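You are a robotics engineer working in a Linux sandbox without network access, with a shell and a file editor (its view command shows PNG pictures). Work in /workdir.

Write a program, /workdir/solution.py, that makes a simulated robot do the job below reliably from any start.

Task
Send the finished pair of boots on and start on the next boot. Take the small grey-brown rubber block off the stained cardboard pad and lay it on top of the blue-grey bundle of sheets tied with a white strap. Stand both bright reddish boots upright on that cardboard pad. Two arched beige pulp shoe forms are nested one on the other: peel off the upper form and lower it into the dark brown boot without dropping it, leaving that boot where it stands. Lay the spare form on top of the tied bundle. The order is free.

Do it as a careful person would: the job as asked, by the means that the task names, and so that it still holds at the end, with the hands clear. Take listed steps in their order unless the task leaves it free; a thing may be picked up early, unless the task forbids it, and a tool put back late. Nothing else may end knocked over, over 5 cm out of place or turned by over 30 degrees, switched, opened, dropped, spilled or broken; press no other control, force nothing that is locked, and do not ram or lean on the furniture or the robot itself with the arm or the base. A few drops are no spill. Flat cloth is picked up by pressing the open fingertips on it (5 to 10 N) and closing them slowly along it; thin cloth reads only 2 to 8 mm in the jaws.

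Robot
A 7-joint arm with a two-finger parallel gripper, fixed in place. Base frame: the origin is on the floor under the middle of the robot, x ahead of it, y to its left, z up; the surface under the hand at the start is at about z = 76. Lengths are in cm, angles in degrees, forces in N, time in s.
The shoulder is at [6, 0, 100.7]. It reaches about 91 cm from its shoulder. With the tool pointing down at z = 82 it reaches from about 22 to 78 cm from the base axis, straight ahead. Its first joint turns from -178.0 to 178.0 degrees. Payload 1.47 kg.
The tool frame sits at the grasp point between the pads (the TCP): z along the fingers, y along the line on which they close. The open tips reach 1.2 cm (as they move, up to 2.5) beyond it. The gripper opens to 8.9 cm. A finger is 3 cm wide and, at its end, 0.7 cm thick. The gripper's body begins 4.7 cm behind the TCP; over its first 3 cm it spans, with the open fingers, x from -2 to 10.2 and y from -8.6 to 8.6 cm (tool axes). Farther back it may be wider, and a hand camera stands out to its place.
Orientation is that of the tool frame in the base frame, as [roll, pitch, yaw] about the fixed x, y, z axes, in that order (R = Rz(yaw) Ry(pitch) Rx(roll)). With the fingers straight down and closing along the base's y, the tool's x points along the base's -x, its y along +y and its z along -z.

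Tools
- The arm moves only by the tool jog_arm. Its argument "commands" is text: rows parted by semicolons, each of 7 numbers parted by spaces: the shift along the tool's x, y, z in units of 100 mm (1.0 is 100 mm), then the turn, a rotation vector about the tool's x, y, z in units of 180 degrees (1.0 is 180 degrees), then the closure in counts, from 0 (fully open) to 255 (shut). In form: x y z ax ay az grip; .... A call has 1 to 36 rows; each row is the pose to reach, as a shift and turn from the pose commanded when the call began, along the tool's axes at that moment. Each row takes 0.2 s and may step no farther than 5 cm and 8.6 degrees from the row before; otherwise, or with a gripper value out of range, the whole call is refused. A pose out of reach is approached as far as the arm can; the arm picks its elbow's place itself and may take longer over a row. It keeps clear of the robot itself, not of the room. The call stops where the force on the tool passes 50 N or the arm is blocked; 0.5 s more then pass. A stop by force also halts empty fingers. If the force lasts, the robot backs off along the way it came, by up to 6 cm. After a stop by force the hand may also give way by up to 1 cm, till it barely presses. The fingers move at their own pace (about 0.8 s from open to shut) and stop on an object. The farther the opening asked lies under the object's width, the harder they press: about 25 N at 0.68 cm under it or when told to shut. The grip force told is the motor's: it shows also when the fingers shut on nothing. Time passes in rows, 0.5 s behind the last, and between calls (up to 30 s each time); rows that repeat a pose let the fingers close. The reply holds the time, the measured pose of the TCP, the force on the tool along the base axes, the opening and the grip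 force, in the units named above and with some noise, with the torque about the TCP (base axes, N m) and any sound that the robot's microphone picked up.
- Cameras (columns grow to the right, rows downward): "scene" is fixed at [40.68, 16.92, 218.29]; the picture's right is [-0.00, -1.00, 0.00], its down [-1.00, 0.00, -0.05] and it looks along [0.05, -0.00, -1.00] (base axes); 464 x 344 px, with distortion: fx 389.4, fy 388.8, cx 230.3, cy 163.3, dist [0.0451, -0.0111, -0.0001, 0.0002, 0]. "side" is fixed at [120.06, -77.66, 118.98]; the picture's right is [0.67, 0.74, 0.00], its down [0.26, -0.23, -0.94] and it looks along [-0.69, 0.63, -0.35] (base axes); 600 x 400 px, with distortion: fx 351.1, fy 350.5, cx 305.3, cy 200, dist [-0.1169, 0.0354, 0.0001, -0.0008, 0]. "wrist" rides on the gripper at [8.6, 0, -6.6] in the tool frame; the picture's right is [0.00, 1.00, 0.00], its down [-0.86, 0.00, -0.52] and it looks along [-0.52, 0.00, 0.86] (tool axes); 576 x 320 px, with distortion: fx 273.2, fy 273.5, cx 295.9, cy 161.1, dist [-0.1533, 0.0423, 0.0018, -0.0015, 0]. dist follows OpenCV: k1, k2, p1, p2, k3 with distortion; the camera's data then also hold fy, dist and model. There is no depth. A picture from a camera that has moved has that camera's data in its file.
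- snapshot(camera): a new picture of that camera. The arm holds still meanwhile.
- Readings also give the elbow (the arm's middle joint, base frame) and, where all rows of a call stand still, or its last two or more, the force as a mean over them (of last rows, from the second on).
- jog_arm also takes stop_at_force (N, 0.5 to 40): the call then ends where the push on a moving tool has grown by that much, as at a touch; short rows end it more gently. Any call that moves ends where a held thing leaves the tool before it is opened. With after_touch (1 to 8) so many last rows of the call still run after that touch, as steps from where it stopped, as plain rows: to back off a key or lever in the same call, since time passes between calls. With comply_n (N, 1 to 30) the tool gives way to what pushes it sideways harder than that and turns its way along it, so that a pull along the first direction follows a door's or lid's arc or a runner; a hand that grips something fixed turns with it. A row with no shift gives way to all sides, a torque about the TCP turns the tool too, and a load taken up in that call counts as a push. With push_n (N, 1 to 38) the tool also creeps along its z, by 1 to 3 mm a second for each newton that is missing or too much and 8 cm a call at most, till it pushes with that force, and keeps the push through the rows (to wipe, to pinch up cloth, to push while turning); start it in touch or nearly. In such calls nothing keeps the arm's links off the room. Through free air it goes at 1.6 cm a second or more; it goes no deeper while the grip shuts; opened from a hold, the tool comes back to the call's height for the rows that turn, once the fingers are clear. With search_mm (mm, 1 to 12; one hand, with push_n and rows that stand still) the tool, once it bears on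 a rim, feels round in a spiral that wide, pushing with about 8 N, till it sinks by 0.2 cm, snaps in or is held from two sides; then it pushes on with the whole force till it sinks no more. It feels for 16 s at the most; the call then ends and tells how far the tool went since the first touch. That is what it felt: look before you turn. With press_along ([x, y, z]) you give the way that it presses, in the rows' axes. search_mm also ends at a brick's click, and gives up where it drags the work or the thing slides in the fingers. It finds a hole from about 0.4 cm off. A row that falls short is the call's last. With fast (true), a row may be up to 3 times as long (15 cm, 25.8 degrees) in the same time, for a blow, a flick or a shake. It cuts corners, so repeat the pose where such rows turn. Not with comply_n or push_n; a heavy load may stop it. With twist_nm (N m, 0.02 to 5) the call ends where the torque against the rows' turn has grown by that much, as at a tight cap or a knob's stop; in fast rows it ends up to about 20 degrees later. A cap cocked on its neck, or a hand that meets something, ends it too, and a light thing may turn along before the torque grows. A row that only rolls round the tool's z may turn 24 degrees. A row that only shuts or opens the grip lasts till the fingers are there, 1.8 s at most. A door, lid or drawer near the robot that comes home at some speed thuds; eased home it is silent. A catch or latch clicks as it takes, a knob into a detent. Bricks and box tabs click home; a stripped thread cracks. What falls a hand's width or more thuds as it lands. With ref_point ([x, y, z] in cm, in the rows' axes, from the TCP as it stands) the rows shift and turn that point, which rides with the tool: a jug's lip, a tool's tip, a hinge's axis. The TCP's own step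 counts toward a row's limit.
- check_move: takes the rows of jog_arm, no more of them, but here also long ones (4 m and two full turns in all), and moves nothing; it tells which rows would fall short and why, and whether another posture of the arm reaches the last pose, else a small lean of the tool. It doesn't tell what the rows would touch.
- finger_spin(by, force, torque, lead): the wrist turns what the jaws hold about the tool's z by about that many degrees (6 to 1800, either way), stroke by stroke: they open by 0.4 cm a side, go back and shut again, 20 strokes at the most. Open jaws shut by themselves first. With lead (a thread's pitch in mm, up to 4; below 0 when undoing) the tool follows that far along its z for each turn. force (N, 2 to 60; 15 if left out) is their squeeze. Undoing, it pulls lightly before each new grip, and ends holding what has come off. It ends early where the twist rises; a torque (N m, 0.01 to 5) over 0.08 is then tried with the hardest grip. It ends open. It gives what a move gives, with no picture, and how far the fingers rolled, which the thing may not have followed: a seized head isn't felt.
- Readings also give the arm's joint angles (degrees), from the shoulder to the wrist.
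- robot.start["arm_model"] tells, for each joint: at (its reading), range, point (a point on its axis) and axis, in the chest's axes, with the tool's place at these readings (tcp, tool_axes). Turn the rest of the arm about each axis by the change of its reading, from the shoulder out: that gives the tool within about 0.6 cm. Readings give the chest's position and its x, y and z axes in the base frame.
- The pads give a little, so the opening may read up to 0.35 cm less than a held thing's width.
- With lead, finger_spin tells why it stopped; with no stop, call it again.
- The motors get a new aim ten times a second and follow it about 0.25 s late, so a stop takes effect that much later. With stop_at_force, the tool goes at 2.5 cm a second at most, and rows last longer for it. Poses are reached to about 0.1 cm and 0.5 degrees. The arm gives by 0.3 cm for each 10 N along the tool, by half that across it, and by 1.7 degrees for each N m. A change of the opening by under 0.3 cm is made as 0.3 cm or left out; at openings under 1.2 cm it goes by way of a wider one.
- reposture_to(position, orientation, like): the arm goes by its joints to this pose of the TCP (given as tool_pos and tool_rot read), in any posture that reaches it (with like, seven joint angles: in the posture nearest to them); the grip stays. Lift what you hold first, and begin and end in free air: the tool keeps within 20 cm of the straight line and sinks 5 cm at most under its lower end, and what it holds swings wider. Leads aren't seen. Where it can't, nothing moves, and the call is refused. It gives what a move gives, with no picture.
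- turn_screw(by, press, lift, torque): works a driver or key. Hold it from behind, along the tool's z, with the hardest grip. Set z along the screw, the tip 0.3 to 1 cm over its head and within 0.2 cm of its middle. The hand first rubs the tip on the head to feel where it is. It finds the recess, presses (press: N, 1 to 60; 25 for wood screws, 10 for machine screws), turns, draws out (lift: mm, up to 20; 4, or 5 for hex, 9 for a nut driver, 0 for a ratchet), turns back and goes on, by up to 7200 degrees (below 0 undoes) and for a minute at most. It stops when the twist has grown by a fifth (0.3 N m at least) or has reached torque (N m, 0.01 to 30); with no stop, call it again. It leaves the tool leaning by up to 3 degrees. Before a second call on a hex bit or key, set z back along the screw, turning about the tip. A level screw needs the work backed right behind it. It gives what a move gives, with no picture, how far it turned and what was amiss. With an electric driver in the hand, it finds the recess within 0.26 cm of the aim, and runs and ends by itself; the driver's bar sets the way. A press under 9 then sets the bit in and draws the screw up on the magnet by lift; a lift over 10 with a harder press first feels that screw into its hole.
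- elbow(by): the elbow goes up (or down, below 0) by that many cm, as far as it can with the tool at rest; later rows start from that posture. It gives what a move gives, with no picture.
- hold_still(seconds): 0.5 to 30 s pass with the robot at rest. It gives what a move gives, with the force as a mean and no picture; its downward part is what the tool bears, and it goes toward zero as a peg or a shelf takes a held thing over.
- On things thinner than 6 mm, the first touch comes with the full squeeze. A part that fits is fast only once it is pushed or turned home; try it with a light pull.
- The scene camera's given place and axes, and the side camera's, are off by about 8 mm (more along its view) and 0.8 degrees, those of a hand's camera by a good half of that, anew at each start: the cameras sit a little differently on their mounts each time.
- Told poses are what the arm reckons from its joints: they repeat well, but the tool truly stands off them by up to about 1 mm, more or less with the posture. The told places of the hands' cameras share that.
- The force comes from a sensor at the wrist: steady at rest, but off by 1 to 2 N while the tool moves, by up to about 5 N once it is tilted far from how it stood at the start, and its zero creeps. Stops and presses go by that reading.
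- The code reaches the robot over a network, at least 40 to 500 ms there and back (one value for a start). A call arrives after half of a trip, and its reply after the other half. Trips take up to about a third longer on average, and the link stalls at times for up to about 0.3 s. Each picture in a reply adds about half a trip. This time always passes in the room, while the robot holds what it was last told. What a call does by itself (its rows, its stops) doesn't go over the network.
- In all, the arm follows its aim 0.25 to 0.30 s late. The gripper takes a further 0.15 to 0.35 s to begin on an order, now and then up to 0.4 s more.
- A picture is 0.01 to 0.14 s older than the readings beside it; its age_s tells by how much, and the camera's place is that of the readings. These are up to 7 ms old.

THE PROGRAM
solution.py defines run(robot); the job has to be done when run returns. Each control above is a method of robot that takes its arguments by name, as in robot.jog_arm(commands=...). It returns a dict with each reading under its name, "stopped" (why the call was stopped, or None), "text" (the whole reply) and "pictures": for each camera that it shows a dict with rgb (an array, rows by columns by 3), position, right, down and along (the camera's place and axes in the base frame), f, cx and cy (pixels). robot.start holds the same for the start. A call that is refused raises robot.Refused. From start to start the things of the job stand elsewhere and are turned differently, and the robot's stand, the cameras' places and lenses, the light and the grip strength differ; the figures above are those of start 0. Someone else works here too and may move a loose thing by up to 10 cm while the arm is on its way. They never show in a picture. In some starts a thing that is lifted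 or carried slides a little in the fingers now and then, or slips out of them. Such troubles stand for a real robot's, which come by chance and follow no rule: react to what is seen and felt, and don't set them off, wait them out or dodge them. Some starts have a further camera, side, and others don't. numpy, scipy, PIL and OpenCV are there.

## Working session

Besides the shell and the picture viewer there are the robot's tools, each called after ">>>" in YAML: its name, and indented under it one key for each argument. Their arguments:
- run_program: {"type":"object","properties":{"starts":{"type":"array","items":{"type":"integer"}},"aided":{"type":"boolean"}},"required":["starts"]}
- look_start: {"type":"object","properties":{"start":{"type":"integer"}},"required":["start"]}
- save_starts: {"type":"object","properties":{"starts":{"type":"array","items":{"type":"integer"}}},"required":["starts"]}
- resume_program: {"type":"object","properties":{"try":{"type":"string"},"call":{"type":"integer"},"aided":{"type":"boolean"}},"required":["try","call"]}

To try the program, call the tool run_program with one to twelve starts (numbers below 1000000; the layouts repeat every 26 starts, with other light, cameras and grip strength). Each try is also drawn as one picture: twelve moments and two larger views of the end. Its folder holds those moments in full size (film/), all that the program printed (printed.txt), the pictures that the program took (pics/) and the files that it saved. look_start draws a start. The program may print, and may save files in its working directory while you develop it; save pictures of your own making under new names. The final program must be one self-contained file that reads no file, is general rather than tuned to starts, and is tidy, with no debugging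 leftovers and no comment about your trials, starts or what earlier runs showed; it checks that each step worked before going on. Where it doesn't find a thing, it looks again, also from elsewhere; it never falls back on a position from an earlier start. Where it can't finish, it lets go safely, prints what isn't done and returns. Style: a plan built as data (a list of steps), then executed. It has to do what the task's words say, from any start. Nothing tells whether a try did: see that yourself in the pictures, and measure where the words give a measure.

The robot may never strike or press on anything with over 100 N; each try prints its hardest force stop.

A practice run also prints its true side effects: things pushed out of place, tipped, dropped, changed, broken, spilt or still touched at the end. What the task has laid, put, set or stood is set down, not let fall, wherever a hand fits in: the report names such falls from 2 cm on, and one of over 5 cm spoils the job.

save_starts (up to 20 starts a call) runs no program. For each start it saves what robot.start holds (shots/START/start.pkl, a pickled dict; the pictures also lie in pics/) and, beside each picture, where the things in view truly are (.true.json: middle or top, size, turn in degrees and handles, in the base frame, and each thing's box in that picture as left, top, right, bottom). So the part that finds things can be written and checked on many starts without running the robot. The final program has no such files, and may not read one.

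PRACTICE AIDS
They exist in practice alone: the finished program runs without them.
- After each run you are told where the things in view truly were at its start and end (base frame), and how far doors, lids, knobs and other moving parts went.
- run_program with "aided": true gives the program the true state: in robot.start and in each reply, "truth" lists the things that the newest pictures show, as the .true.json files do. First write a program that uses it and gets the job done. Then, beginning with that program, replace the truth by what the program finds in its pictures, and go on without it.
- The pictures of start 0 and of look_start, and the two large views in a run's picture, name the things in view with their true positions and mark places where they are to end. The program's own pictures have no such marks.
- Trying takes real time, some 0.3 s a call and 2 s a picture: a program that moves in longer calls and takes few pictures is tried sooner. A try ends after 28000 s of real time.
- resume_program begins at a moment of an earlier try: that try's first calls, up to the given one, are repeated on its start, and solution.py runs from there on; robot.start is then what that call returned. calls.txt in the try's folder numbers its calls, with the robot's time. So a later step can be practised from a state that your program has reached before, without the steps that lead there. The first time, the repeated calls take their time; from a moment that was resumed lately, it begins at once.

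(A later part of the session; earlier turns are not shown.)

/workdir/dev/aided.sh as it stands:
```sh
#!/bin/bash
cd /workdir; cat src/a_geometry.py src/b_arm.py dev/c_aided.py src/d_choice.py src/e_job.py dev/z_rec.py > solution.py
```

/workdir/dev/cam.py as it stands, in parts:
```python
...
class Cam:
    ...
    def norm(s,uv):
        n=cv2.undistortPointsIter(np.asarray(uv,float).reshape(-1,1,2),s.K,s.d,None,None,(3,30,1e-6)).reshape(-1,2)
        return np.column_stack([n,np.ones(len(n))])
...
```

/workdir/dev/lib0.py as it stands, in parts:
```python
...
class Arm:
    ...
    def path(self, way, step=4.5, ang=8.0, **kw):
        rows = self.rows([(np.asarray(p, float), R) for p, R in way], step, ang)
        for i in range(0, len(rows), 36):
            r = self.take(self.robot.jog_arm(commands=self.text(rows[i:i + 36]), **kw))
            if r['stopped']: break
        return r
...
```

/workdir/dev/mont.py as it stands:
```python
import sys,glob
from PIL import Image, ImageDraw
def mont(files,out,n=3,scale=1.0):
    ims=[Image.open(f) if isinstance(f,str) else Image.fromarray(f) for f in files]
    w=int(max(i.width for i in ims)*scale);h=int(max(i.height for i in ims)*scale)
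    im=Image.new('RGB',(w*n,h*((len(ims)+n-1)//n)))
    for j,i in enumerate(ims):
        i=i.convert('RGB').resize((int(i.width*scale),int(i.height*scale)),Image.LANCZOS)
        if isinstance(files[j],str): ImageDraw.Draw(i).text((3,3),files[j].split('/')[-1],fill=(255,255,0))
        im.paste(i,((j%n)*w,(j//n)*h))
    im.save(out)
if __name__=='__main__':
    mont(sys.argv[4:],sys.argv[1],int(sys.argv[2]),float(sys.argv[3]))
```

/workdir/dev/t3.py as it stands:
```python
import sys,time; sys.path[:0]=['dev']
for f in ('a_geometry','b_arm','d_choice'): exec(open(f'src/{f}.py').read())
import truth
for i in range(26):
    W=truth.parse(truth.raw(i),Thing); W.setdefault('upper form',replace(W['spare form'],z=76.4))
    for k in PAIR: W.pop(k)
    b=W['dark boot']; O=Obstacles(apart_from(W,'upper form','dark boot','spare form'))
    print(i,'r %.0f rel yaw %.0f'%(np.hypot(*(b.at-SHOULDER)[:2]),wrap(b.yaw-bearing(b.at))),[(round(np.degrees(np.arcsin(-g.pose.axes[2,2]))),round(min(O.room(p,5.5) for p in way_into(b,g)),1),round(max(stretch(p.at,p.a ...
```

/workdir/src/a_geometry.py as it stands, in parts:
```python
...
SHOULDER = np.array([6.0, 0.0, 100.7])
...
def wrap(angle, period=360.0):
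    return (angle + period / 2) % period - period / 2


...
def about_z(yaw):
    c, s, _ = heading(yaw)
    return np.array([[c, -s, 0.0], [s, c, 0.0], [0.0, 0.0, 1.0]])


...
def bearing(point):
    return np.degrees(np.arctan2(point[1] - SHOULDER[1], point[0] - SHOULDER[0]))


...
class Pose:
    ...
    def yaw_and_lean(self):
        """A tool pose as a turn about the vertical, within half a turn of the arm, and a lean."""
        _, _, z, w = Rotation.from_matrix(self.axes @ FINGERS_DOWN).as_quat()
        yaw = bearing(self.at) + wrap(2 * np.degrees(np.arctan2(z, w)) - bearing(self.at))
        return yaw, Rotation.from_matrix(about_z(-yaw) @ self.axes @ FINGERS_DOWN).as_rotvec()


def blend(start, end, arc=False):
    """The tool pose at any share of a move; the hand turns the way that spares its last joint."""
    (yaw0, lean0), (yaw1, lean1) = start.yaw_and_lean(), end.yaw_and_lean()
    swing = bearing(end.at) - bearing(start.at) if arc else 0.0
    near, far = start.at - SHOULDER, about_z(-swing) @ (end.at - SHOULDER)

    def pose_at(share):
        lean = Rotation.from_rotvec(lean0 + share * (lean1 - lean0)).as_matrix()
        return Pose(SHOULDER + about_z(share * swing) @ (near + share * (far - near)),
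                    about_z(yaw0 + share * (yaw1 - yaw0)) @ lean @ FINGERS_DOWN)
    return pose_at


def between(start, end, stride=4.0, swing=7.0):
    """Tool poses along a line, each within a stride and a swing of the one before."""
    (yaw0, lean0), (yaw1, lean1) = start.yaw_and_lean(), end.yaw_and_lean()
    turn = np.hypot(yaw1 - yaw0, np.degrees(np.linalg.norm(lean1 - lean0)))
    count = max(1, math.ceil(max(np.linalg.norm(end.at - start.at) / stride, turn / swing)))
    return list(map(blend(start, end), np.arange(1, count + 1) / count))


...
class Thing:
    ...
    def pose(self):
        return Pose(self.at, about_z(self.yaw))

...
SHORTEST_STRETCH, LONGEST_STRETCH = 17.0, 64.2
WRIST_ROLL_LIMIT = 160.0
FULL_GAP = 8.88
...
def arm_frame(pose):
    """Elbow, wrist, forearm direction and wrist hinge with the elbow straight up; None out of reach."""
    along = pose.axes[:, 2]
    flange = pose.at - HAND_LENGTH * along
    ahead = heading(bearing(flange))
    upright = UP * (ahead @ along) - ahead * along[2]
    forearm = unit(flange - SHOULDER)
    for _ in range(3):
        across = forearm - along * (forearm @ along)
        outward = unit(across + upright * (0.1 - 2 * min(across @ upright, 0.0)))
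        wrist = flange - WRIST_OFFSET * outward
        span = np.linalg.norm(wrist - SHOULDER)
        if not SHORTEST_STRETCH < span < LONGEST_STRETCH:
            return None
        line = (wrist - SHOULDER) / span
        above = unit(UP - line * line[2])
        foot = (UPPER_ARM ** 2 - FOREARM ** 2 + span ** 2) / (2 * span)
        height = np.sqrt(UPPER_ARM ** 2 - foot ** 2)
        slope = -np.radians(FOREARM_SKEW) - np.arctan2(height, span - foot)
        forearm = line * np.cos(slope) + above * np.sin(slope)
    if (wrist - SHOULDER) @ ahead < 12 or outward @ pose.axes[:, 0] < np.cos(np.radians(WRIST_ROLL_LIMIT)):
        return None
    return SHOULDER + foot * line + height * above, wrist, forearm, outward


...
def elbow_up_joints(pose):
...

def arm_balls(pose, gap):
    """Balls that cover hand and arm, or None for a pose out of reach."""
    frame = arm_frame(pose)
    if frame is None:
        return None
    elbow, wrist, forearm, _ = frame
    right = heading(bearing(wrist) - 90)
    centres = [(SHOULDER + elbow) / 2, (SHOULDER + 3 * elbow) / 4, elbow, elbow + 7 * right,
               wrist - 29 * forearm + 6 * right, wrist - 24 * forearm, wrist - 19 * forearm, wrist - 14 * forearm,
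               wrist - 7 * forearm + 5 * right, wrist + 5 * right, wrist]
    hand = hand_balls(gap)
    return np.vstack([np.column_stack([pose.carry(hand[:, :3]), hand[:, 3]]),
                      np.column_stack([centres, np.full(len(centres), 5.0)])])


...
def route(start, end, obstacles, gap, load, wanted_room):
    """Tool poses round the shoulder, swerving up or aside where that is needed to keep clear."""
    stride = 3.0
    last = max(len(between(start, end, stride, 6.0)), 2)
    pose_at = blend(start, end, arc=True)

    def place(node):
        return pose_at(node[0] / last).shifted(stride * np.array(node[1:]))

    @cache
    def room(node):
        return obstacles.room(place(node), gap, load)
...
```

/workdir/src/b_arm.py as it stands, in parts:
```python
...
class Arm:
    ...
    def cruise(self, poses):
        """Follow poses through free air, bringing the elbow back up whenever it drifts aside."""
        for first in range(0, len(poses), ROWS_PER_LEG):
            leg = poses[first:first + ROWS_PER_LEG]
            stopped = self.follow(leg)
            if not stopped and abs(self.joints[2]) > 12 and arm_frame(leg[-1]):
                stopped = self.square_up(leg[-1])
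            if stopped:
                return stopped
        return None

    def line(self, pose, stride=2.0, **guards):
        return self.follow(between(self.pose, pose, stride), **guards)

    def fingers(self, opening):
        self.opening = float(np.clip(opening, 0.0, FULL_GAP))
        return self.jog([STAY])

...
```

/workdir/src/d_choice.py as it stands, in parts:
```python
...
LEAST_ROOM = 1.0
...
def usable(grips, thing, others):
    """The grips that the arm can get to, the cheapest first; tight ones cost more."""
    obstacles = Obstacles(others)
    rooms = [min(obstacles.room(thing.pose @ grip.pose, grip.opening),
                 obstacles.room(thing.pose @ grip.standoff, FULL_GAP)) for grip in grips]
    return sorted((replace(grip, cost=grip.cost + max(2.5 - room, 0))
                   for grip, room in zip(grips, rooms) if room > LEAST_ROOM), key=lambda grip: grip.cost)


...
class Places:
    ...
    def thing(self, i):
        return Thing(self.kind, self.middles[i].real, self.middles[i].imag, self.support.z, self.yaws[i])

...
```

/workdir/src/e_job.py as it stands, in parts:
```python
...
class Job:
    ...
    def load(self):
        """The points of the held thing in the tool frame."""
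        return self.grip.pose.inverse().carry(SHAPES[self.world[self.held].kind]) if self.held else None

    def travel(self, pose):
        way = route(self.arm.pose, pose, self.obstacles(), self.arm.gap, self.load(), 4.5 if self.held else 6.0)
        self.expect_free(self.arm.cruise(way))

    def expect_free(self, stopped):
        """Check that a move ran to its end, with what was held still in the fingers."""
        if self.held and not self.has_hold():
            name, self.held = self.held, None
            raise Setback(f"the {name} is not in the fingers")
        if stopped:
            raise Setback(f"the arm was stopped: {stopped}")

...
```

```bash
cd /workdir; python -c "
import pickle
s=pickle.load(open('shots/0/start.pkl','rb'))
m=s['arm_model']
print(m if not isinstance(m,dict) else {k:v for k,v in m.items()})
"; grep -n "class Kin" -A42 dev/lib0.py; cat dev/truth.py
```

```text
{'at': [83.79, -37.76, -39.08, 91.38, -25.68, 117.16, -141.26], 'range': [[-175.0, 175.0], [-116.0, 118.0], [-175.0, 175.0], [-3.0, 181.0], [-175.0, 175.0], [-95.0, 178.0], [-175.0, 175.0]], 'point': [[6.0, 0.0, 0.0], [6.0, 0.0, 0.0], [4.06, -17.84, 23.16], [7.7, -14.99, 25.66], [31.1, -0.55, 47.5], [31.1, -0.55, 47.5], [37.02, 4.2, 37.8]], 'axis': [[0.0, 0.0, 1.0], [-0.9941, 0.1082, 0.0], [-0.0662, -0.6087, 0.7906], [-0.7178, 0.5794, 0.386], [0.6945, 0.5564, 0.4562], [-0.6254, 0.7803, 0.0004], [-0.0005, 0.0001, -1.0]], 'slides': [False, False, False, False, False, False, False], 'tcp': [37.02, 4.21, 22.82], 'tool_axes': [[-1.0, 0.0005, 0.0005], [0.0005, 1.0, 0.0001], [-0.0005, 0.0001, -1.0]]}
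29:class Kin:
30-    def __init__(self, start):
31-        m = start['arm_model']
32-        A = np.array(start['chest axes']).T; o = np.array(start['chest position'])
33-        self.q0 = np.array(m['at']); self.lim = np.array(m['range']); self.lim[3,0]=22
34-        self.pt = np.array(m['point']) @ A.T + o
35-        self.ax = np.array([unit(a) for a in m['axis']]) @ A.T
36-        self.tcp = A @ np.array(m['tcp']) + o
37-        self.R0 = Rot.from_matrix(A @ np.array(m['tool_axes']).T).as_matrix()
38-    def fk(self, q):
39-        Rs = Rot.from_rotvec(self.ax * np.radians(q - self.q0)[:, None]).as_matrix()
40-        R = np.eye(3); t = np.zeros(3); P = []; W = []
41-        for i in range(7):
42-            P.append(R @ self.pt[i] + t); W.append(R @ self.ax[i])
43-            t = t + R @ (self.pt[i] - Rs[i] @ self.pt[i]); R = R @ Rs[i]
44-        return R @ self.tcp + t, R @ self.R0, np.array(P), np.array(W)
45-    def ik(self, p, R, q, it=60, margin=4):
46-        q = np.array(q, float)
47-        for _ in range(it):
48-            pp, RR, P, W = self.fk(q)
49-            e = np.r_[p - pp, 30 * Rot.from_matrix(R @ RR.T).as_rotvec()]
50-            if np.linalg.norm(e) < 0.05: break
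51-            J = np.vstack([np.cross(W, pp - P).T, 30 * W.T])
52-            d = np.degrees(J.T @ np.linalg.solve(J @ J.T + 4 * np.eye(6), e))
53-            q = np.clip(q + d * min(1, 15 / np.abs(d).max()), self.lim[:, 0] + margin, self.lim[:, 1] - margin)
54-        return q, np.linalg.norm(e)
55-
56-class Arm:
57-    def __init__(self, robot):
58-        self.robot = robot; self.grip = 0; self.take(robot.start); self.shots = []
59-        self.kin = Kin(robot.start) if 'arm_model' in robot.start else None
60-    def take(self, r):
61-        self.last = r
62-        if 'tool_pos' in r:
63-            self.p = np.array(r['tool_pos'], float)
64-            self.R = Rot.from_euler('xyz', r['tool_rot'], degrees=True).as_matrix()
65-            self.q = np.array(r['joint angles'])
66-        return r
67-    def rows(self, way, step=4.5, ang=8.0):
68-        out = []; p, R = self.p, self.R
69-        for p1, R1 in way:
70-            rv = Rot.from_matrix(R.T @ R1).as_rotvec()
71-            n = max(1, int(np.ceil(max(np.linalg.norm(p1 - p) / step, np.degrees(np.linalg.norm(rv)) / ang))))
import json,glob,numpy as np
def parse(T,Thing):
    out={}
    for t in sorted(T,key=lambda t:(t.get('centre') or t.get('top'))[2]):
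        c=t.get('centre') or t.get('top'); n=t['name']
        if 'block' in n: out['block']=Thing('block',c[0],c[1],c[2]-1.1,t['yaw'])
        if 'pad' in n: out['pad']=Thing('pad',c[0],c[1],75.9,t['yaw'])
        if 'bundle' in n: out['bundle']=Thing('bundle',c[0],c[1],81.5,t['yaw'])
        if 'boot' in n: out['dark boot' if 'dark' in n else 'first boot' if 'right' in n else 'second boot']=Thing('boot',c[0],c[1],t['foot_top_z'][0],t['yaw'])
        if 'pulp' in n: out['spare form' if 'spare form' not in out else 'upper form']=Thing('form',c[0],c[1],c[2]-4.9,t['yaw'])
    return out
def raw(i):
    T={}
    for f in glob.glob(f'/workdir/shots/{i%26}/pics/*.true.json'):
        for t in json.load(open(f))['things']: T[t['name']+str(t.get('centre'))]=t
    return list(T.values())
```

```bash
cd /workdir; python - <<'EOF'
s=open('src/a_geometry.py').read()
s=s.replace("    if (wrist - SHOULDER) @ ahead < 12 or outward @ pose.axes[:, 0] < np.cos(np.radians(WRIST_ROLL_LIMIT)):","    if (wrist - SHOULDER) @ ahead < 12:")
s=s.replace("WRIST_ROLL_LIMIT = 160.0","EASY_ROLL = 155.0")
s=s.replace('''    """The tool pose at any share of a move; the hand turns the way that spares its last joint."""
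    (yaw0, lean0), (yaw1, lean1) = start.yaw_and_lean(), end.yaw_and_lean()
    swing = bearing(end.at) - bearing(start.at) if arc else 0.0
''','''    """The tool pose at any share of a move; on an arc the hand turns the way that spares its last joint."""
    (yaw0, lean0), (yaw1, lean1) = start.yaw_and_lean(), end.yaw_and_lean()
    swing, turn = (bearing(end.at) - bearing(start.at), yaw1 - yaw0) if arc else (0.0, wrap(yaw1 - yaw0))
''')
s=s.replace("about_z(yaw0 + share * (yaw1 - yaw0))","about_z(yaw0 + share * turn)")
s=s.replace('''def between(start, end, stride=4.0, swing=7.0):
    """Tool poses along a line, each within a stride and a swing of the one before."""
    (yaw0, lean0), (yaw1, lean1) = start.yaw_and_lean(), end.yaw_and_lean()
    turn = np.hypot(yaw1 - yaw0, np.degrees(np.linalg.norm(lean1 - lean0)))
    count = max(1, math.ceil(max(np.linalg.norm(end.at - start.at) / stride, turn / swing)))
    return list(map(blend(start, end), np.arange(1, count + 1) / count))
''','''def between(start, end, stride=4.0, swing=7.0, arc=False):
    """Tool poses along a move, each within a stride and a swing of the one before."""
    (yaw0, lean0), (yaw1, lean1) = start.yaw_and_lean(), end.yaw_and_lean()
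    turn = np.hypot(yaw1 - yaw0 if arc else wrap(yaw1 - yaw0), np.degrees(np.linalg.norm(lean1 - lean0)))
    count = max(1, math.ceil(max(np.linalg.norm(end.at - start.at) / stride, turn / swing)))
    return list(map(blend(start, end, arc), np.arange(1, count + 1) / count))
''')
s=s.replace("between(start, end, stride, 6.0)), 2)","between(start, end, stride, 6.0, arc=True)), 2)")
s=s.replace('''def arm_balls(pose, gap):''','''def wrist_roll(pose):
    return abs(elbow_up_joints(pose)[6]) if arm_frame(pose) else np.inf


def arm_balls(pose, gap):''')
open('src/a_geometry.py','w').write(s)
s=open('src/b_arm.py').read()
s=s.replace("abs(self.joints[2]) > 12 and arm_frame(leg[-1]):","abs(self.joints[2]) > 12 and wrist_roll(leg[-1]) < EASY_ROLL:")
s=s.replace('''    def fingers(self, opening):''','''    def ease_wrist(self):
        """Roll the hand back from about half a turn, so that a route unwinds it the right way round."""
        roll = self.joints[4] + self.joints[6]
        excess = roll - np.clip(roll, -EASY_ROLL - 10, EASY_ROLL + 10)
        return self.line(Pose(self.pose.at, self.pose.axes @ about_z(-excess))) if excess else None

    def fingers(self, opening):''')
open('src/b_arm.py','w').write(s)
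s=open('src/d_choice.py').read()
s=s.replace('''    return sorted((replace(grip, cost=grip.cost + max(2.5 - room, 0))
                   for grip, room in zip(grips, rooms) if room > LEAST_ROOM), key=lambda grip: grip.cost)''','''    rated = [replace(grip, cost=grip.cost + max(2.5 - room, 0) + 2 * (wrist_roll(thing.pose @ grip.pose) > EASY_ROLL))
             for grip, room in zip(grips, rooms) if room > LEAST_ROOM]
    return sorted(rated, key=lambda grip: grip.cost)''')
s=s.replace("tight ones cost more","tight and twisted ones cost more")
open('src/d_choice.py','w').write(s)
s=open('src/e_job.py').read()
s=s.replace('''    def travel(self, pose):
''','''    def travel(self, pose):
        self.expect_free(self.arm.ease_wrist())
''')
open('src/e_job.py','w').write(s)
EOF
python dev/t3.py | sed 's/np.float64//g' | grep inf; dev/aided.sh
```

```text
3 r 45 rel yaw -11 [(62, -inf, 66), (72, -inf, 68), (52, (16.3), 63)]
17 r 35 rel yaw 180 [(62, (15.2), 33), (72, -inf, 28), (52, (15.2), 38)]
22 r 42 rel yaw 2 [(62, (16.9), 64), (72, -inf, 66), (52, (14.7), 62)]
24 r 44 rel yaw 1 [(62, -inf, 66), (72, -inf, 67), (52, (15.0), 63)]
```

>>> run_program:
  starts: [17,6]
  aided: true

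```text
start 17: the program ran to its end; ended at 448 s after 267 calls; force stops 0; side effects: none; picture: runs/037_start17/film.png
truly, at the start (base frame, cm): crepe rubber block middle [70.6, -1.1, 77.0], turned -102.0 degrees; tied sheet bundle top [32.3, 59.7, 81.5], turned 64.0 degrees; reddish right boot middle [38.4, -16.3, 85.8], turned -23.0 degrees; stained cardboard pad middle [73.1, -13.9, 75.7], turned -102.0 degrees; reddish left boot middle [40.6, -6.7, 85.9], turned -18.0 degrees; pulp shoe form middle [35.8, -31.0, 81.3], turned 10.0 degrees; dark right boot middle [38.6, 13.9, 85.8], turned -157.0 degrees; pulp shoe form middle [35.7, -31.1, 80.9], turned 10.0 degrees
truly, at the end (base frame, cm): crepe rubber block middle [30.7, 51.7, 82.6], turned -101.0 degrees; tied sheet bundle top [32.3, 59.7, 81.5], turned 64.0 degrees; reddish right boot middle [71.6, -20.8, 85.7], turned 38.0 degrees; stained cardboard pad middle [73.1, -13.9, 75.7], turned -102.0 degrees; reddish left boot middle [75.5, -3.7, 85.7], turned 30.0 degrees; pulp shoe form middle [40.7, 15.0, 85.7], turned -159.0 degrees; dark right boot middle [38.7, 13.9, 85.8], turned -158.0 degrees; pulp shoe form middle [34.9, 65.2, 86.4], turned -161.0 degrees
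!STOP 125 line<pick<put_on<carry_out stopped in row 2: the held thing left the tool; the commanded pose is now the measured one
Setback in 'lay the spare form on the bundle': the arm was stopped: stopped in row 2: the held thing left the tool; the commanded pose is now the measured one.
!STOP 162 line<pick<put_on<carry_out stopped in row 1: the held thing left the tool; the commanded pose is now the measured one
Setback in 'lay the spare form on the bundle': the arm was stopped: stopped in row 1: the held thing left the tool; the commanded pose is now the measured one.
!STOP 206 line<pick<put_on<carry_out stopped in row 2: the held thing left the tool; the commanded pose is now the measured one
Setback in 'lay the spare form on the bundle': the arm was stopped: stopped in row 2: the held thing left the tool; the commanded pose is now the measured one.
All done.

start 6: the program crashed; ended at 0 s after 1 calls; force stops 0; side effects: none; picture: runs/037_start6/film.png
truly, at the start (base frame, cm): crepe rubber block middle [77.3, 49.9, 77.0], turned 143.0 degrees; tied sheet bundle top [2.0, 57.3, 81.5], turned -38.0 degrees; reddish right boot middle [49.3, 12.0, 85.8], turned 22.0 degrees; stained cardboard pad middle [64.8, 53.2, 75.7], turned 143.0 degrees; reddish left boot middle [44.1, 20.2, 85.9], turned 29.0 degrees; pulp shoe form middle [57.8, -0.2, 81.3], turned 55.0 degrees; dark right boot middle [26.4, 35.5, 85.8], turned -132.0 degrees; pulp shoe form middle [57.8, -0.3, 80.9], turned 55.0 degrees
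truly, at the end (base frame, cm): crepe rubber block middle [77.3, 49.9, 77.0], turned 143.0 degrees; tied sheet bundle top [2.0, 57.3, 81.5], turned -38.0 degrees; reddish right boot middle [49.3, 12.0, 85.8], turned 22.0 degrees; stained cardboard pad middle [64.8, 53.2, 75.7], turned 143.0 degrees; reddish left boot middle [44.1, 20.2, 85.9], turned 29.0 degrees; pulp shoe form middle [57.8, -0.2, 81.3], turned 55.0 degrees; dark right boot middle [26.4, 35.5, 85.8], turned -132.0 degrees; pulp shoe form middle [57.8, -0.3, 80.9], turned 55.0 degrees
Traceback (most recent call last):
  File "solution.py", line 892, in run
    try: _run(Rec(robot))
         ~~~~^^^^^^^^^^^^
  File "solution.py", line 865, in run
    job.survey()
    ~~~~~~~~~~^^
  File "solution.py", line 701, in survey
    self.expect_free(self.arm.square_up(pose))
                     ~~~~~~~~~~~~~~~~~~^^^^^^
  File "solution.py", line 411, in square_up
    return self.note(self.robot.reposture_to(position=pose.at.tolist(), orientation=angles.tolist(),
                     ~~~~~~~~~~~~~~~~~~~~~~~^^^^^^^^^^^^^^^^^^^^^^^^^^^^^^^^^^^^^^^^^^^^^^^^^^^^^^^^
  File "solution.py", line 879, in f
    r=getattr(s.r,k)(**kw); s.n+=1
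Refused: it found no way there; nothing moved
```

```bash
cd /workdir; grep -v '^   ' runs/037_start17/log.txt | sed -n '1,12p;70,128p' | sed -E 's/ T \[[^]]*\]//; s/<carry_out//' | cut -c1-200
```

```text
1 square_up<survey t 3.4 [7.25, 35.9, 132.7] F [1.1, 1.3, -1.9] gap 8.89 0.1 q [85, -37, 1, 104, 2, 76, -1]  
2 view<survey
3 square_up<survey t 5.5 [31.92, 24.95, 132.71] F [0.4, 2.3, -1.4] gap 8.89 0.0 q [43, -37, 0, 104, 1, 76, -1]  
4 view<survey
5 square_up<survey t 7.6 [41.96, -0.01, 132.74] F [-0.5, 2.3, -1.0] gap 8.89 0.0 q [0, -37, 0, 104, 0, 76, 0]  
6 view<survey
7 square_up<survey t 9.7 [31.81, -25.05, 132.73] F [-2.5, 1.3, 0.0] gap 8.89 0.2 q [-43, -37, -1, 104, -1, 76, 0]  
8 view<survey
9 square_up<survey t 11.8 [7.22, -35.95, 132.66] F [-2.0, 0.0, 0.5] gap 8.89 0.0 q [-86, -37, -1, 104, -1, 76, 1]  
10 view<survey
11 cruise<travel<pick<put_on t 15.5 [32.86, -44.54, 115.6] F [-0.9, 1.0, 0.0] gap 8.89 0.1 q [-61, -6, -4, 99, 15, 69, -43]  
12 cruise<travel<pick<put_on t 19.4 [61.48, -24.63, 96.72] F [0.0, 0.4, -0.4] gap 8.89 0.0 q [-41, 26, 18, 84, -1, 68, -68]  
70 square_up<cruise<travel<pick<put_into t 132.7 [28.13, -32.37, 94.19] F [-0.2, 1.8, -0.8] gap 8.89 0.0 q [-65, -17, -3, 143, 34, 53, -98]  
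71 view<refresh<pick<put_into
72 fingers<pick<put_into t 134.3 [28.12, -32.36, 94.1] F [-0.3, 2.0, -0.5] gap 7.2 0.0 q [-65, -17, -4, 143, 34, 53, -98]  
73 line<pick<put_into t 135.5 [28.13, -32.34, 91.0] F [-0.5, 1.8, -0.3] gap 7.2 0.0 q [-64, -14, -4, 146, 37, 48, -103]  
74 line<pick<put_into t 138.6 [28.11, -32.39, 85.2] F [-0.3, 1.6, -0.5] gap 7.2 0.1 q [-61, -6, -5, 148, 44, 40, -111]  
75 fingers<pick<put_into t 139.9 [28.12, -32.38, 85.2] F [-0.2, 1.6, -0.7] gap 5.62 0.1 q [-61, -6, -5, 148, 44, 40, -111]  
76 fingers<close_gently<has_hold<expect_free<pick t 141.4 [28.12, -32.38, 85.2] F [-0.2, 1.5, -0.6] gap 5.29 0.1 q [-61, -6, -5, 148, 44, 40, -111]  
77 fingers<close_gently<has_hold<expect_free<pick t 142.9 [28.12, -32.38, 85.2] F [-0.3, 1.5, -0.5] gap 5.26 4.4 q [-61, -6, -5, 148, 44, 40, -111]  
78 fingers<close_gently<has_hold<expect_free<pick t 144.3 [28.12, -32.38, 85.21] F [-0.3, 1.7, -0.5] gap 5.26 14.4 q [-61, -6, -5, 148, 44, 40, -111]  
79 line<pick<put_into t 146.0 [28.1, -32.35, 88.18] F [-0.1, 1.7, -0.8] gap 5.26 14.6 q [-62, -10, -5, 147, 39, 44, -106]  
80 line<put_into t 148.3 [28.12, -32.31, 96.17] F [0.0, 1.7, -0.9] gap 5.26 15.0 q [-66, -19, -3, 141, 32, 57, -96]  
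81 cruise<travel<look_at<put_into t 150.3 [30.92, -47.17, 98.29] F [-0.3, 1.9, -0.7] gap 5.26 15.0 q [-66, 8, -7, 108, 33, 64, -98]  
82 view<refresh<look_at<put_into
83 cruise<travel<look_at<put_into t 154.1 [44.51, -9.68, 103.22] F [0.0, 1.6, -0.8] gap 5.26 14.8 q [-46, -35, 20, 143, 38, 54, -62]  
84 square_up<cruise<travel<look_at<put_into t 155.5 [44.58, -9.77, 103.14] F [-0.1, 1.6, -1.0] gap 5.26 14.7 q [-19, -32, -2, 144, 21, 47, -49]  
85 cruise<travel<look_at<put_into t 158.7 [34.28, 20.41, 108.36] F [0.2, 1.7, -0.7] gap 5.26 15.1 q [-1, -56, 28, 145, 27, 60, -9]  
86 square_up<cruise<travel<look_at<put_into t 160.4 [34.14, 20.38, 108.51] F [0.0, 1.7, -0.8] gap 5.26 14.5 q [39, -48, 1, 146, -9, 55, 21]  
87 cruise<travel<look_at<put_into t 161.6 [33.95, 24.82, 108.37] F [0.1, 1.8, -1.1] gap 5.26 14.4 q [40, -42, 6, 143, -8, 52, 25]  
88 view<refresh<look_at<put_into
89 cruise<travel<put_into t 165.2 [36.62, 21.45, 110.65] F [0.0, 0.1, -0.3] gap 5.26 13.9 q [60, -22, -20, 114, -6, 86, -47]  
90 square_up<cruise<travel<put_into t 166.6 [36.62, 21.4, 110.54] F [0.3, 0.1, -0.1] gap 5.26 14.8 q [33, -21, 1, 115, 2, 84, -55]  
91 cruise<travel<put_into t 169.7 [38.28, 17.65, 112.84] F [-0.7, 1.0, -0.7] gap 5.26 14.8 q [42, -30, 1, 124, -23, 78, -108]  
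92 cruise<travel<put_into t 172.4 [40.3, 14.87, 114.47] F [-0.2, 2.9, -1.5] gap 5.26 14.6 q [55, -58, -21, 147, -38, 48, -151]  
93 view<put_into
94 line<feel_along<put_into t 175.6 [40.01, 14.56, 109.57] F [0.3, 3.0, -1.5] gap 5.26 14.5 q [52, -60, -24, 155, -42, 41, -150]  
95 line<feel_along<put_into t 178.6 [39.19, 14.28, 104.46] F [0.2, 2.8, -1.8] gap 5.26 14.8 q [48, -60, -26, 164, -46, 34, -147]  
96 line<feel_along<put_into t 180.5 [38.96, 14.2, 101.48] F [0.3, 3.0, -1.7] gap 5.26 14.4 q [46, -59, -27, 168, -50, 28, -145]  
97 line<feel_along<put_into t 182.0 [39.09, 14.34, 99.56] F [0.3, 2.9, -1.4] gap 5.26 14.4 q [47, -55, -29, 167, -49, 29, -146]  
98 line<feel_along<put_into t 183.2 [39.52, 14.36, 98.67] F [0.2, 2.5, -1.3] gap 5.26 14.4 q [50, -52, -30, 165, -47, 32, -147]  
99 line<feel_along<put_into t 184.5 [40.1, 14.65, 97.74] F [0.1, 2.0, -1.0] gap 5.26 14.7 q [53, -47, -32, 161, -43, 35, -149]  
100 line<feel_along<put_into t 185.7 [40.57, 14.89, 96.97] F [0.3, 2.0, -0.8] gap 5.26 14.5 q [56, -43, -33, 158, -40, 37, -151]  
101 line<feel_along<put_into t 186.8 [41.2, 14.95, 96.58] F [0.0, 1.4, -0.8] gap 5.26 15.0 q [60, -39, -36, 153, -36, 42, -153]  
102 line<feel_along<put_into t 188.0 [41.84, 15.09, 96.35] F [-0.6, 2.7, 0.2] gap 5.18 14.4 q [64, -35, -38, 148, -31, 47, -157]  
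103 line<feel_along<put_into t 189.2 [42.65, 15.28, 96.38] F [-0.9, 1.7, -0.5] gap 5.18 14.6 q [68, -29, -42, 141, -25, 53, -161]  
104 view<put_into
105 fingers<let_go<put_into t 190.8 [42.67, 15.36, 96.38] F [0.2, 0.5, -0.1] gap 7.2 0.1 q [68, -29, -42, 141, -25, 53, -161]  
106 line<let_go<put_into t 193.2 [41.1, 14.58, 105.3] F [0.3, 0.4, -0.2] gap 7.2 0.0 q [68, -36, -35, 131, -24, 70, -160]  
107 fingers<let_go<put_into t 194.5 [41.08, 14.59, 105.32] F [0.4, 0.4, -0.2] gap 8.89 0.0 q [68, -36, -35, 131, -24, 70, -160]  
108 view<refresh<put_into
109 line<ease_wrist<travel<pick t 196.2 [41.13, 14.64, 105.26] F [-0.2, 0.7, -0.6] gap 8.89 0.0 q [63, -34, -32, 132, -21, 69, -144]  
110 cruise<travel<pick<put_on t 199.6 [44.77, 6.35, 102.41] F [-0.2, 0.1, -0.1] gap 8.89 0.1 q [45, -22, -28, 128, -16, 70, -90]  
111 square_up<cruise<travel<pick<put_on t 201.2 [44.8, 6.39, 102.41] F [0.0, -0.1, 0.0] gap 8.89 0.0 q [12, -19, 0, 128, -5, 68, -100]  
112 cruise<travel<pick<put_on t 204.4 [46.37, -2.78, 99.53] F [0.2, 0.2, 0.0] gap 8.89 0.0 q [-1, -14, -2, 128, -2, 66, -45]  
113 cruise<travel<pick<put_on t 207.5 [45.85, -12.38, 96.77] F [0.2, 0.3, -0.1] gap 8.89 0.1 q [-14, -13, -2, 132, -3, 57, 14]  
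114 cruise<travel<pick<put_on t 210.7 [42.96, -21.82, 93.87] F [-0.3, 0.2, 0.0] gap 8.89 0.0 q [-26, -8, -1, 131, -12, 54, 80]  
115 cruise<travel<pick<put_on t 213.8 [37.84, -30.61, 91.04] F [0.1, -0.7, 0.0] gap 8.89 0.1 q [-32, 6, -7, 119, -12, 66, 137]  
116 view<refresh<pick<put_on
117 fingers<pick<put_on t 215.1 [37.84, -30.59, 91.04] F [0.1, -0.6, 0.1] gap 8.89 0.1 q [-32, 6, -6, 119, -12, 66, 137]  
118 line<pick<put_on t 216.4 [36.84, -30.78, 87.39] F [0.1, -0.5, 0.3] gap 8.89 0.0 q [-33, 8, -7, 123, -12, 60, 137]  
119 line<pick<put_on t 220.1 [35.07, -31.11, 80.38] F [0.3, -0.7, 0.1] gap 8.89 0.1 q [-33, 14, -9, 129, -13, 48, 138]  
120 fingers<pick<put_on t 221.7 [35.13, -31.11, 80.39] F [0.4, -0.4, -0.1] gap 6.8 0.1 q [-33, 14, -9, 129, -13, 48, 138]  
121 fingers<close_gently<has_hold<expect_free<pick t 223.2 [35.13, -31.11, 80.39] F [0.3, -0.5, 0.0] gap 6.48 0.1 q [-33, 14, -9, 129, -13, 48, 138]  
122 fingers<close_gently<has_hold<expect_free<pick t 224.7 [35.13, -31.11, 80.39] F [0.3, -0.4, -0.1] gap 6.19 0.0 q [-33, 14, -9, 129, -13, 48, 138]  
123 fingers<close_gently<has_hold<expect_free<pick t 226.2 [35.13, -31.11, 80.39] F [0.3, -0.4, 0.0] gap 5.87 0.0 q [-33, 14, -9, 129, -13, 48, 138]  
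124 fingers<close_gently<has_hold<expect_free<pick t 227.6 [35.14, -31.11, 80.41] F [0.3, -0.4, 0.1] gap 5.51 22.3 q [-33, 14, -9, 129, -13, 48, 138]  
125 line<pick<put_on t 228.4 [35.14, -31.13, 80.92] F [0.2, -0.7, 0.3] gap 6.12 2.1 q [-33, 13, -9, 129, -13, 49, 138] stopped in row 2: the held thing left the tool; the commanded pose is now the mea
126 fingers<close_gently<has_hold<expect_free<pick t 229.4 [35.11, -31.11, 80.89] F [0.1, -0.8, 0.3] gap 5.4 4.9 q [-33, 13, -9, 129, -13, 49, 138]  
127 fingers<close_gently<has_hold<expect_free<pick t 230.5 [35.11, -31.11, 80.89] F [0.3, -0.6, 0.3] gap 5.36 11.3 q [-33, 13, -9, 129, -13, 49, 138]  
128 cruise<travel<set_down<recover t 231.8 [35.09, -31.09, 83.47] F [0.2, -0.8, -0.3] gap 5.36 11.4 q [-33, 10, -9, 128, -13, 53, 137]  
```

```bash
cd /workdir; grep -v '^   ' runs/037_start17/log.txt | awk '($1>=156 && $1<=168)||($1>=199 && $1<=211)||($1>=236 && $1<=252)' | sed -E 's/ T \[[^]]*\]//; s/<carry_out//; s/ q \[[^]]*\]//' | cut -c1-170; python - <<'EOF'
import pickle,sys; sys.path[:0]=['dev']
from mont import mont
S=pickle.load(open('runs/037_start17/myshots.pkl','rb'))
print([(i,s['tag']) for i,s in enumerate(S)])
for s in S:
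    if 'spare' in s['tag']: print(s['tag'],[(t['centre'],t['yaw'],t['tilt'],t['size']) for t in s['truth'] if 'pulp' in t['name']])
mont([s['pic']['rgb'] for s in S[:5]+S[16:26]+S[-5:]],'dev/m.png',4,0.8)
EOF
```

```text
156 line<pick<put_on t 279.2 [34.98, -31.02, 80.42] F [0.2, -0.6, 0.2] gap 8.89 0.1  
157 fingers<pick<put_on t 280.6 [34.98, -31.01, 80.41] F [0.2, -0.6, 0.1] gap 6.8 0.0  
158 fingers<close_gently<has_hold<expect_free<pick t 282.0 [34.98, -31.01, 80.41] F [0.1, -0.6, 0.2] gap 6.48 0.1  
159 fingers<close_gently<has_hold<expect_free<pick t 283.5 [34.98, -31.01, 80.41] F [0.2, -0.6, 0.1] gap 6.19 0.0  
160 fingers<close_gently<has_hold<expect_free<pick t 285.0 [34.98, -31.01, 80.41] F [0.2, -0.5, 0.2] gap 5.87 0.0  
161 fingers<close_gently<has_hold<expect_free<pick t 286.5 [34.98, -31.01, 80.44] F [0.2, -0.7, 0.3] gap 5.51 22.6  
162 line<pick<put_on t 287.2 [34.98, -31.02, 80.87] F [0.2, -0.5, 0.2] gap 5.51 0.0 stopped in row 1: the held thing left the tool; the commanded pose is now the measured
163 fingers<close_gently<has_hold<expect_free<pick t 288.7 [34.97, -31.0, 80.82] F [0.0, -0.6, -0.1] gap 5.44 4.1  
164 fingers<close_gently<has_hold<expect_free<pick t 290.1 [34.97, -31.0, 80.83] F [0.0, -0.6, 0.1] gap 5.36 10.8  
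165 cruise<travel<set_down<recover t 291.3 [34.96, -31.14, 83.44] F [0.3, -0.8, -0.2] gap 5.36 11.0  
166 view<set_down<recover
167 set_down<recover t 294.5 [34.96, -31.06, 80.84] F [0.0, -0.5, 0.6] gap 5.36 11.2 stopped in row 11: the force on the tool changed by as much as was asked; the command
168 fingers<let_go<set_down<recover t 296.0 [34.96, -31.06, 80.84] F [0.1, -0.6, 0.2] gap 8.89 0.1  
199 line<pick<put_on t 337.2 [36.82, -30.77, 87.37] F [-0.1, -0.2, 0.1] gap 8.89 0.0  
200 line<pick<put_on t 340.9 [34.91, -31.04, 80.39] F [0.2, -0.7, 0.3] gap 8.89 0.0  
201 fingers<pick<put_on t 342.3 [34.92, -31.11, 80.42] F [0.2, -0.6, 0.0] gap 6.8 0.0  
202 fingers<close_gently<has_hold<expect_free<pick t 343.8 [34.92, -31.11, 80.42] F [0.1, -0.6, 0.1] gap 6.48 0.1  
203 fingers<close_gently<has_hold<expect_free<pick t 345.2 [34.92, -31.11, 80.42] F [0.2, -0.5, 0.0] gap 6.19 0.0  
204 fingers<close_gently<has_hold<expect_free<pick t 346.7 [34.92, -31.11, 80.42] F [0.2, -0.5, 0.1] gap 5.87 0.1  
205 fingers<close_gently<has_hold<expect_free<pick t 348.2 [34.93, -31.1, 80.44] F [0.2, -0.5, 0.4] gap 5.51 22.9  
206 line<pick<put_on t 349.1 [34.88, -31.11, 80.99] F [0.4, -0.5, 0.1] gap 5.51 0.1 stopped in row 2: the held thing left the tool; the commanded pose is now the measured
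207 fingers<close_gently<has_hold<expect_free<pick t 350.5 [34.88, -31.11, 81.0] F [0.4, -0.6, 0.1] gap 5.36 4.2  
208 fingers<close_gently<has_hold<expect_free<pick t 351.7 [34.88, -31.1, 81.0] F [0.3, -0.5, 0.1] gap 5.29 11.7  
209 cruise<travel<set_down<recover t 352.8 [34.9, -30.97, 83.45] F [0.1, -0.5, -0.1] gap 5.29 11.0  
210 view<set_down<recover
211 set_down<recover t 355.6 [34.98, -31.12, 81.01] F [0.5, -0.6, 0.7] gap 5.29 10.7 stopped in row 8: the force on the tool changed by as much as was asked; the commande
236 line<pick<put_on t 398.1 [35.01, -31.06, 80.42] F [0.4, -0.6, 0.3] gap 8.89 0.1  
237 fingers<pick<put_on t 399.7 [35.01, -31.06, 80.44] F [0.1, -0.7, 0.2] gap 6.8 0.0  
238 fingers<close_gently<has_hold<expect_free<pick t 401.1 [35.02, -31.06, 80.44] F [0.1, -0.8, 0.2] gap 6.48 0.0  
239 fingers<close_gently<has_hold<expect_free<pick t 402.6 [35.01, -31.06, 80.44] F [0.1, -0.8, 0.2] gap 6.19 0.0  
240 fingers<close_gently<has_hold<expect_free<pick t 404.1 [35.01, -31.06, 80.44] F [0.0, -0.8, 0.2] gap 5.87 0.0  
241 fingers<close_gently<has_hold<expect_free<pick t 405.6 [35.02, -31.06, 80.45] F [0.1, -0.9, 0.6] gap 5.65 0.9  
242 fingers<close_gently<has_hold<expect_free<pick t 406.9 [35.02, -31.06, 80.46] F [0.2, -0.7, 0.6] gap 5.54 9.4  
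243 fingers<close_gently<has_hold<expect_free<pick t 408.1 [35.02, -31.06, 80.46] F [0.1, -0.8, 0.4] gap 5.51 14.6  
244 line<pick<put_on t 409.8 [34.95, -31.13, 83.43] F [0.0, -0.7, -0.4] gap 5.51 15.1  
245 cruise<travel<set_down<put_on t 413.2 [52.84, -5.6, 85.29] F [-0.4, -1.0, 0.0] gap 5.51 14.7  
246 square_up<cruise<travel<set_down<put_on t 414.6 [52.79, -5.6, 85.36] F [-0.5, -0.3, 0.1] gap 5.51 15.0  
247 cruise<travel<set_down<put_on t 417.7 [58.02, 36.46, 87.37] F [-0.2, 0.6, 0.0] gap 5.51 15.1  
248 square_up<cruise<travel<set_down<put_on t 419.1 [58.15, 36.46, 87.38] F [-0.4, 0.4, -0.3] gap 5.51 14.9  
249 cruise<travel<set_down<put_on t 422.2 [35.47, 65.28, 88.98] F [0.2, 1.0, -0.5] gap 5.51 15.1  
250 view<set_down<put_on
251 set_down<put_on t 426.3 [35.28, 65.31, 85.96] F [0.3, 0.8, 0.1] gap 5.51 14.5 stopped in row 16: the force on the tool changed by as much as was asked; the commanded 
252 fingers<let_go<set_down<put_on t 428.2 [35.29, 65.31, 85.96] F [0.2, 0.9, -0.4] gap 8.89 0.1  
[(0, 'survey'), (1, 'survey'), (2, 'survey'), (3, 'survey'), (4, 'survey'), (5, 'block'), (6, 'hover block'), (7, 'block'), (8, 'pad'), (9, 'first boot'), (10, 'hover first boot'), (11, 'first boot'), (12, 'pad'), (13, 'second boot'), (14, 'hover second boot'), (15, 'second boot'), (16, 'upper form'), (17, 'upper form'), (18, 'spare form'), (19, 'dark boot'), (20, 'way0'), (21, 'way end'), (22, 'dark boot'), (23, 'spare form'), (24, 'hover spare form'), (25, 'survey'), (26, 'survey'), (27, 'survey'), (28, 'survey'), (29, 'survey'), (30, 'spare form'), (31, 'hover spare form'), (32, 'survey'), (33, 'survey'), (34, 'survey'), (35, 'survey'), (36, 'survey'), (37, 'survey'), (38, 'survey'), (39, 'survey'), (40, 'survey'), (41, 'survey'), (42, 'spare form'), (43, 'hover spare form'),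 (44, 'survey'), (45, 'survey'), (46, 'survey'), (47, 'survey'), (48, 'survey'), (49, 'spare form'), (50, 'hover spare form'), (51, 'spare form'), (52, 'survey'), (53, 'survey'), (54, 'survey'), (55, 'survey'), (56, 'survey')]
spare form [([38.6, -45.9, 94.4], 9.0, 4, [15.5, 6.9, 10.0]), ([35.5, -31.0, 80.9], 10.0, 3, [15.5, 6.9, 10.0])]
spare form [([40.7, 15.0, 85.7], -159.0, 26, [15.5, 6.9, 10.0]), ([35.5, -31.0, 80.9], 10.0, 3, [15.5, 6.9, 10.0])]
hover spare form [([40.7, 15.0, 85.7], -159.0, 26, [15.5, 6.9, 10.0]), ([35.5, -31.0, 83.4], 10.0, 3, [15.5, 6.9, 10.0])]
spare form [([40.7, 15.0, 85.7], -159.0, 26, [15.5, 6.9, 10.0]), ([35.4, -31.0, 80.9], 10.0, 3, [15.5, 6.9, 10.0])]
hover spare form [([40.7, 15.0, 85.7], -159.0, 26, [15.5, 6.9, 10.0]), ([35.3, -31.0, 83.5], 10.0, 3, [15.5, 6.9, 10.0])]
spare form [([40.7, 15.0, 85.7], -159.0, 26, [15.5, 6.9, 10.0]), ([35.4, -31.0, 80.9], 10.0, 3, [15.5, 6.9, 10.0])]
hover spare form [([40.7, 15.0, 85.7], -159.0, 26, [15.5, 6.9, 10.0]), ([35.4, -30.9, 83.3], 10.0, 3, [15.5, 6.9, 10.0])]
spare form [([40.7, 15.0, 85.7], -159.0, 26, [15.5, 6.9, 10.0]), ([35.4, -31.0, 80.9], 10.0, 3, [15.5, 6.9, 10.0])]
hover spare form [([40.7, 15.0, 85.7], -159.0, 26, [15.5, 6.9, 10.0]), ([35.0, 65.2, 89.3], -161.0, 3, [15.5, 6.9, 10.0])]
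spare form [([40.7, 15.0, 85.7], -159.0, 26, [15.5, 6.9, 10.0]), ([34.9, 65.2, 86.4], -161.0, 3, [15.5, 6.9, 10.0])]
```

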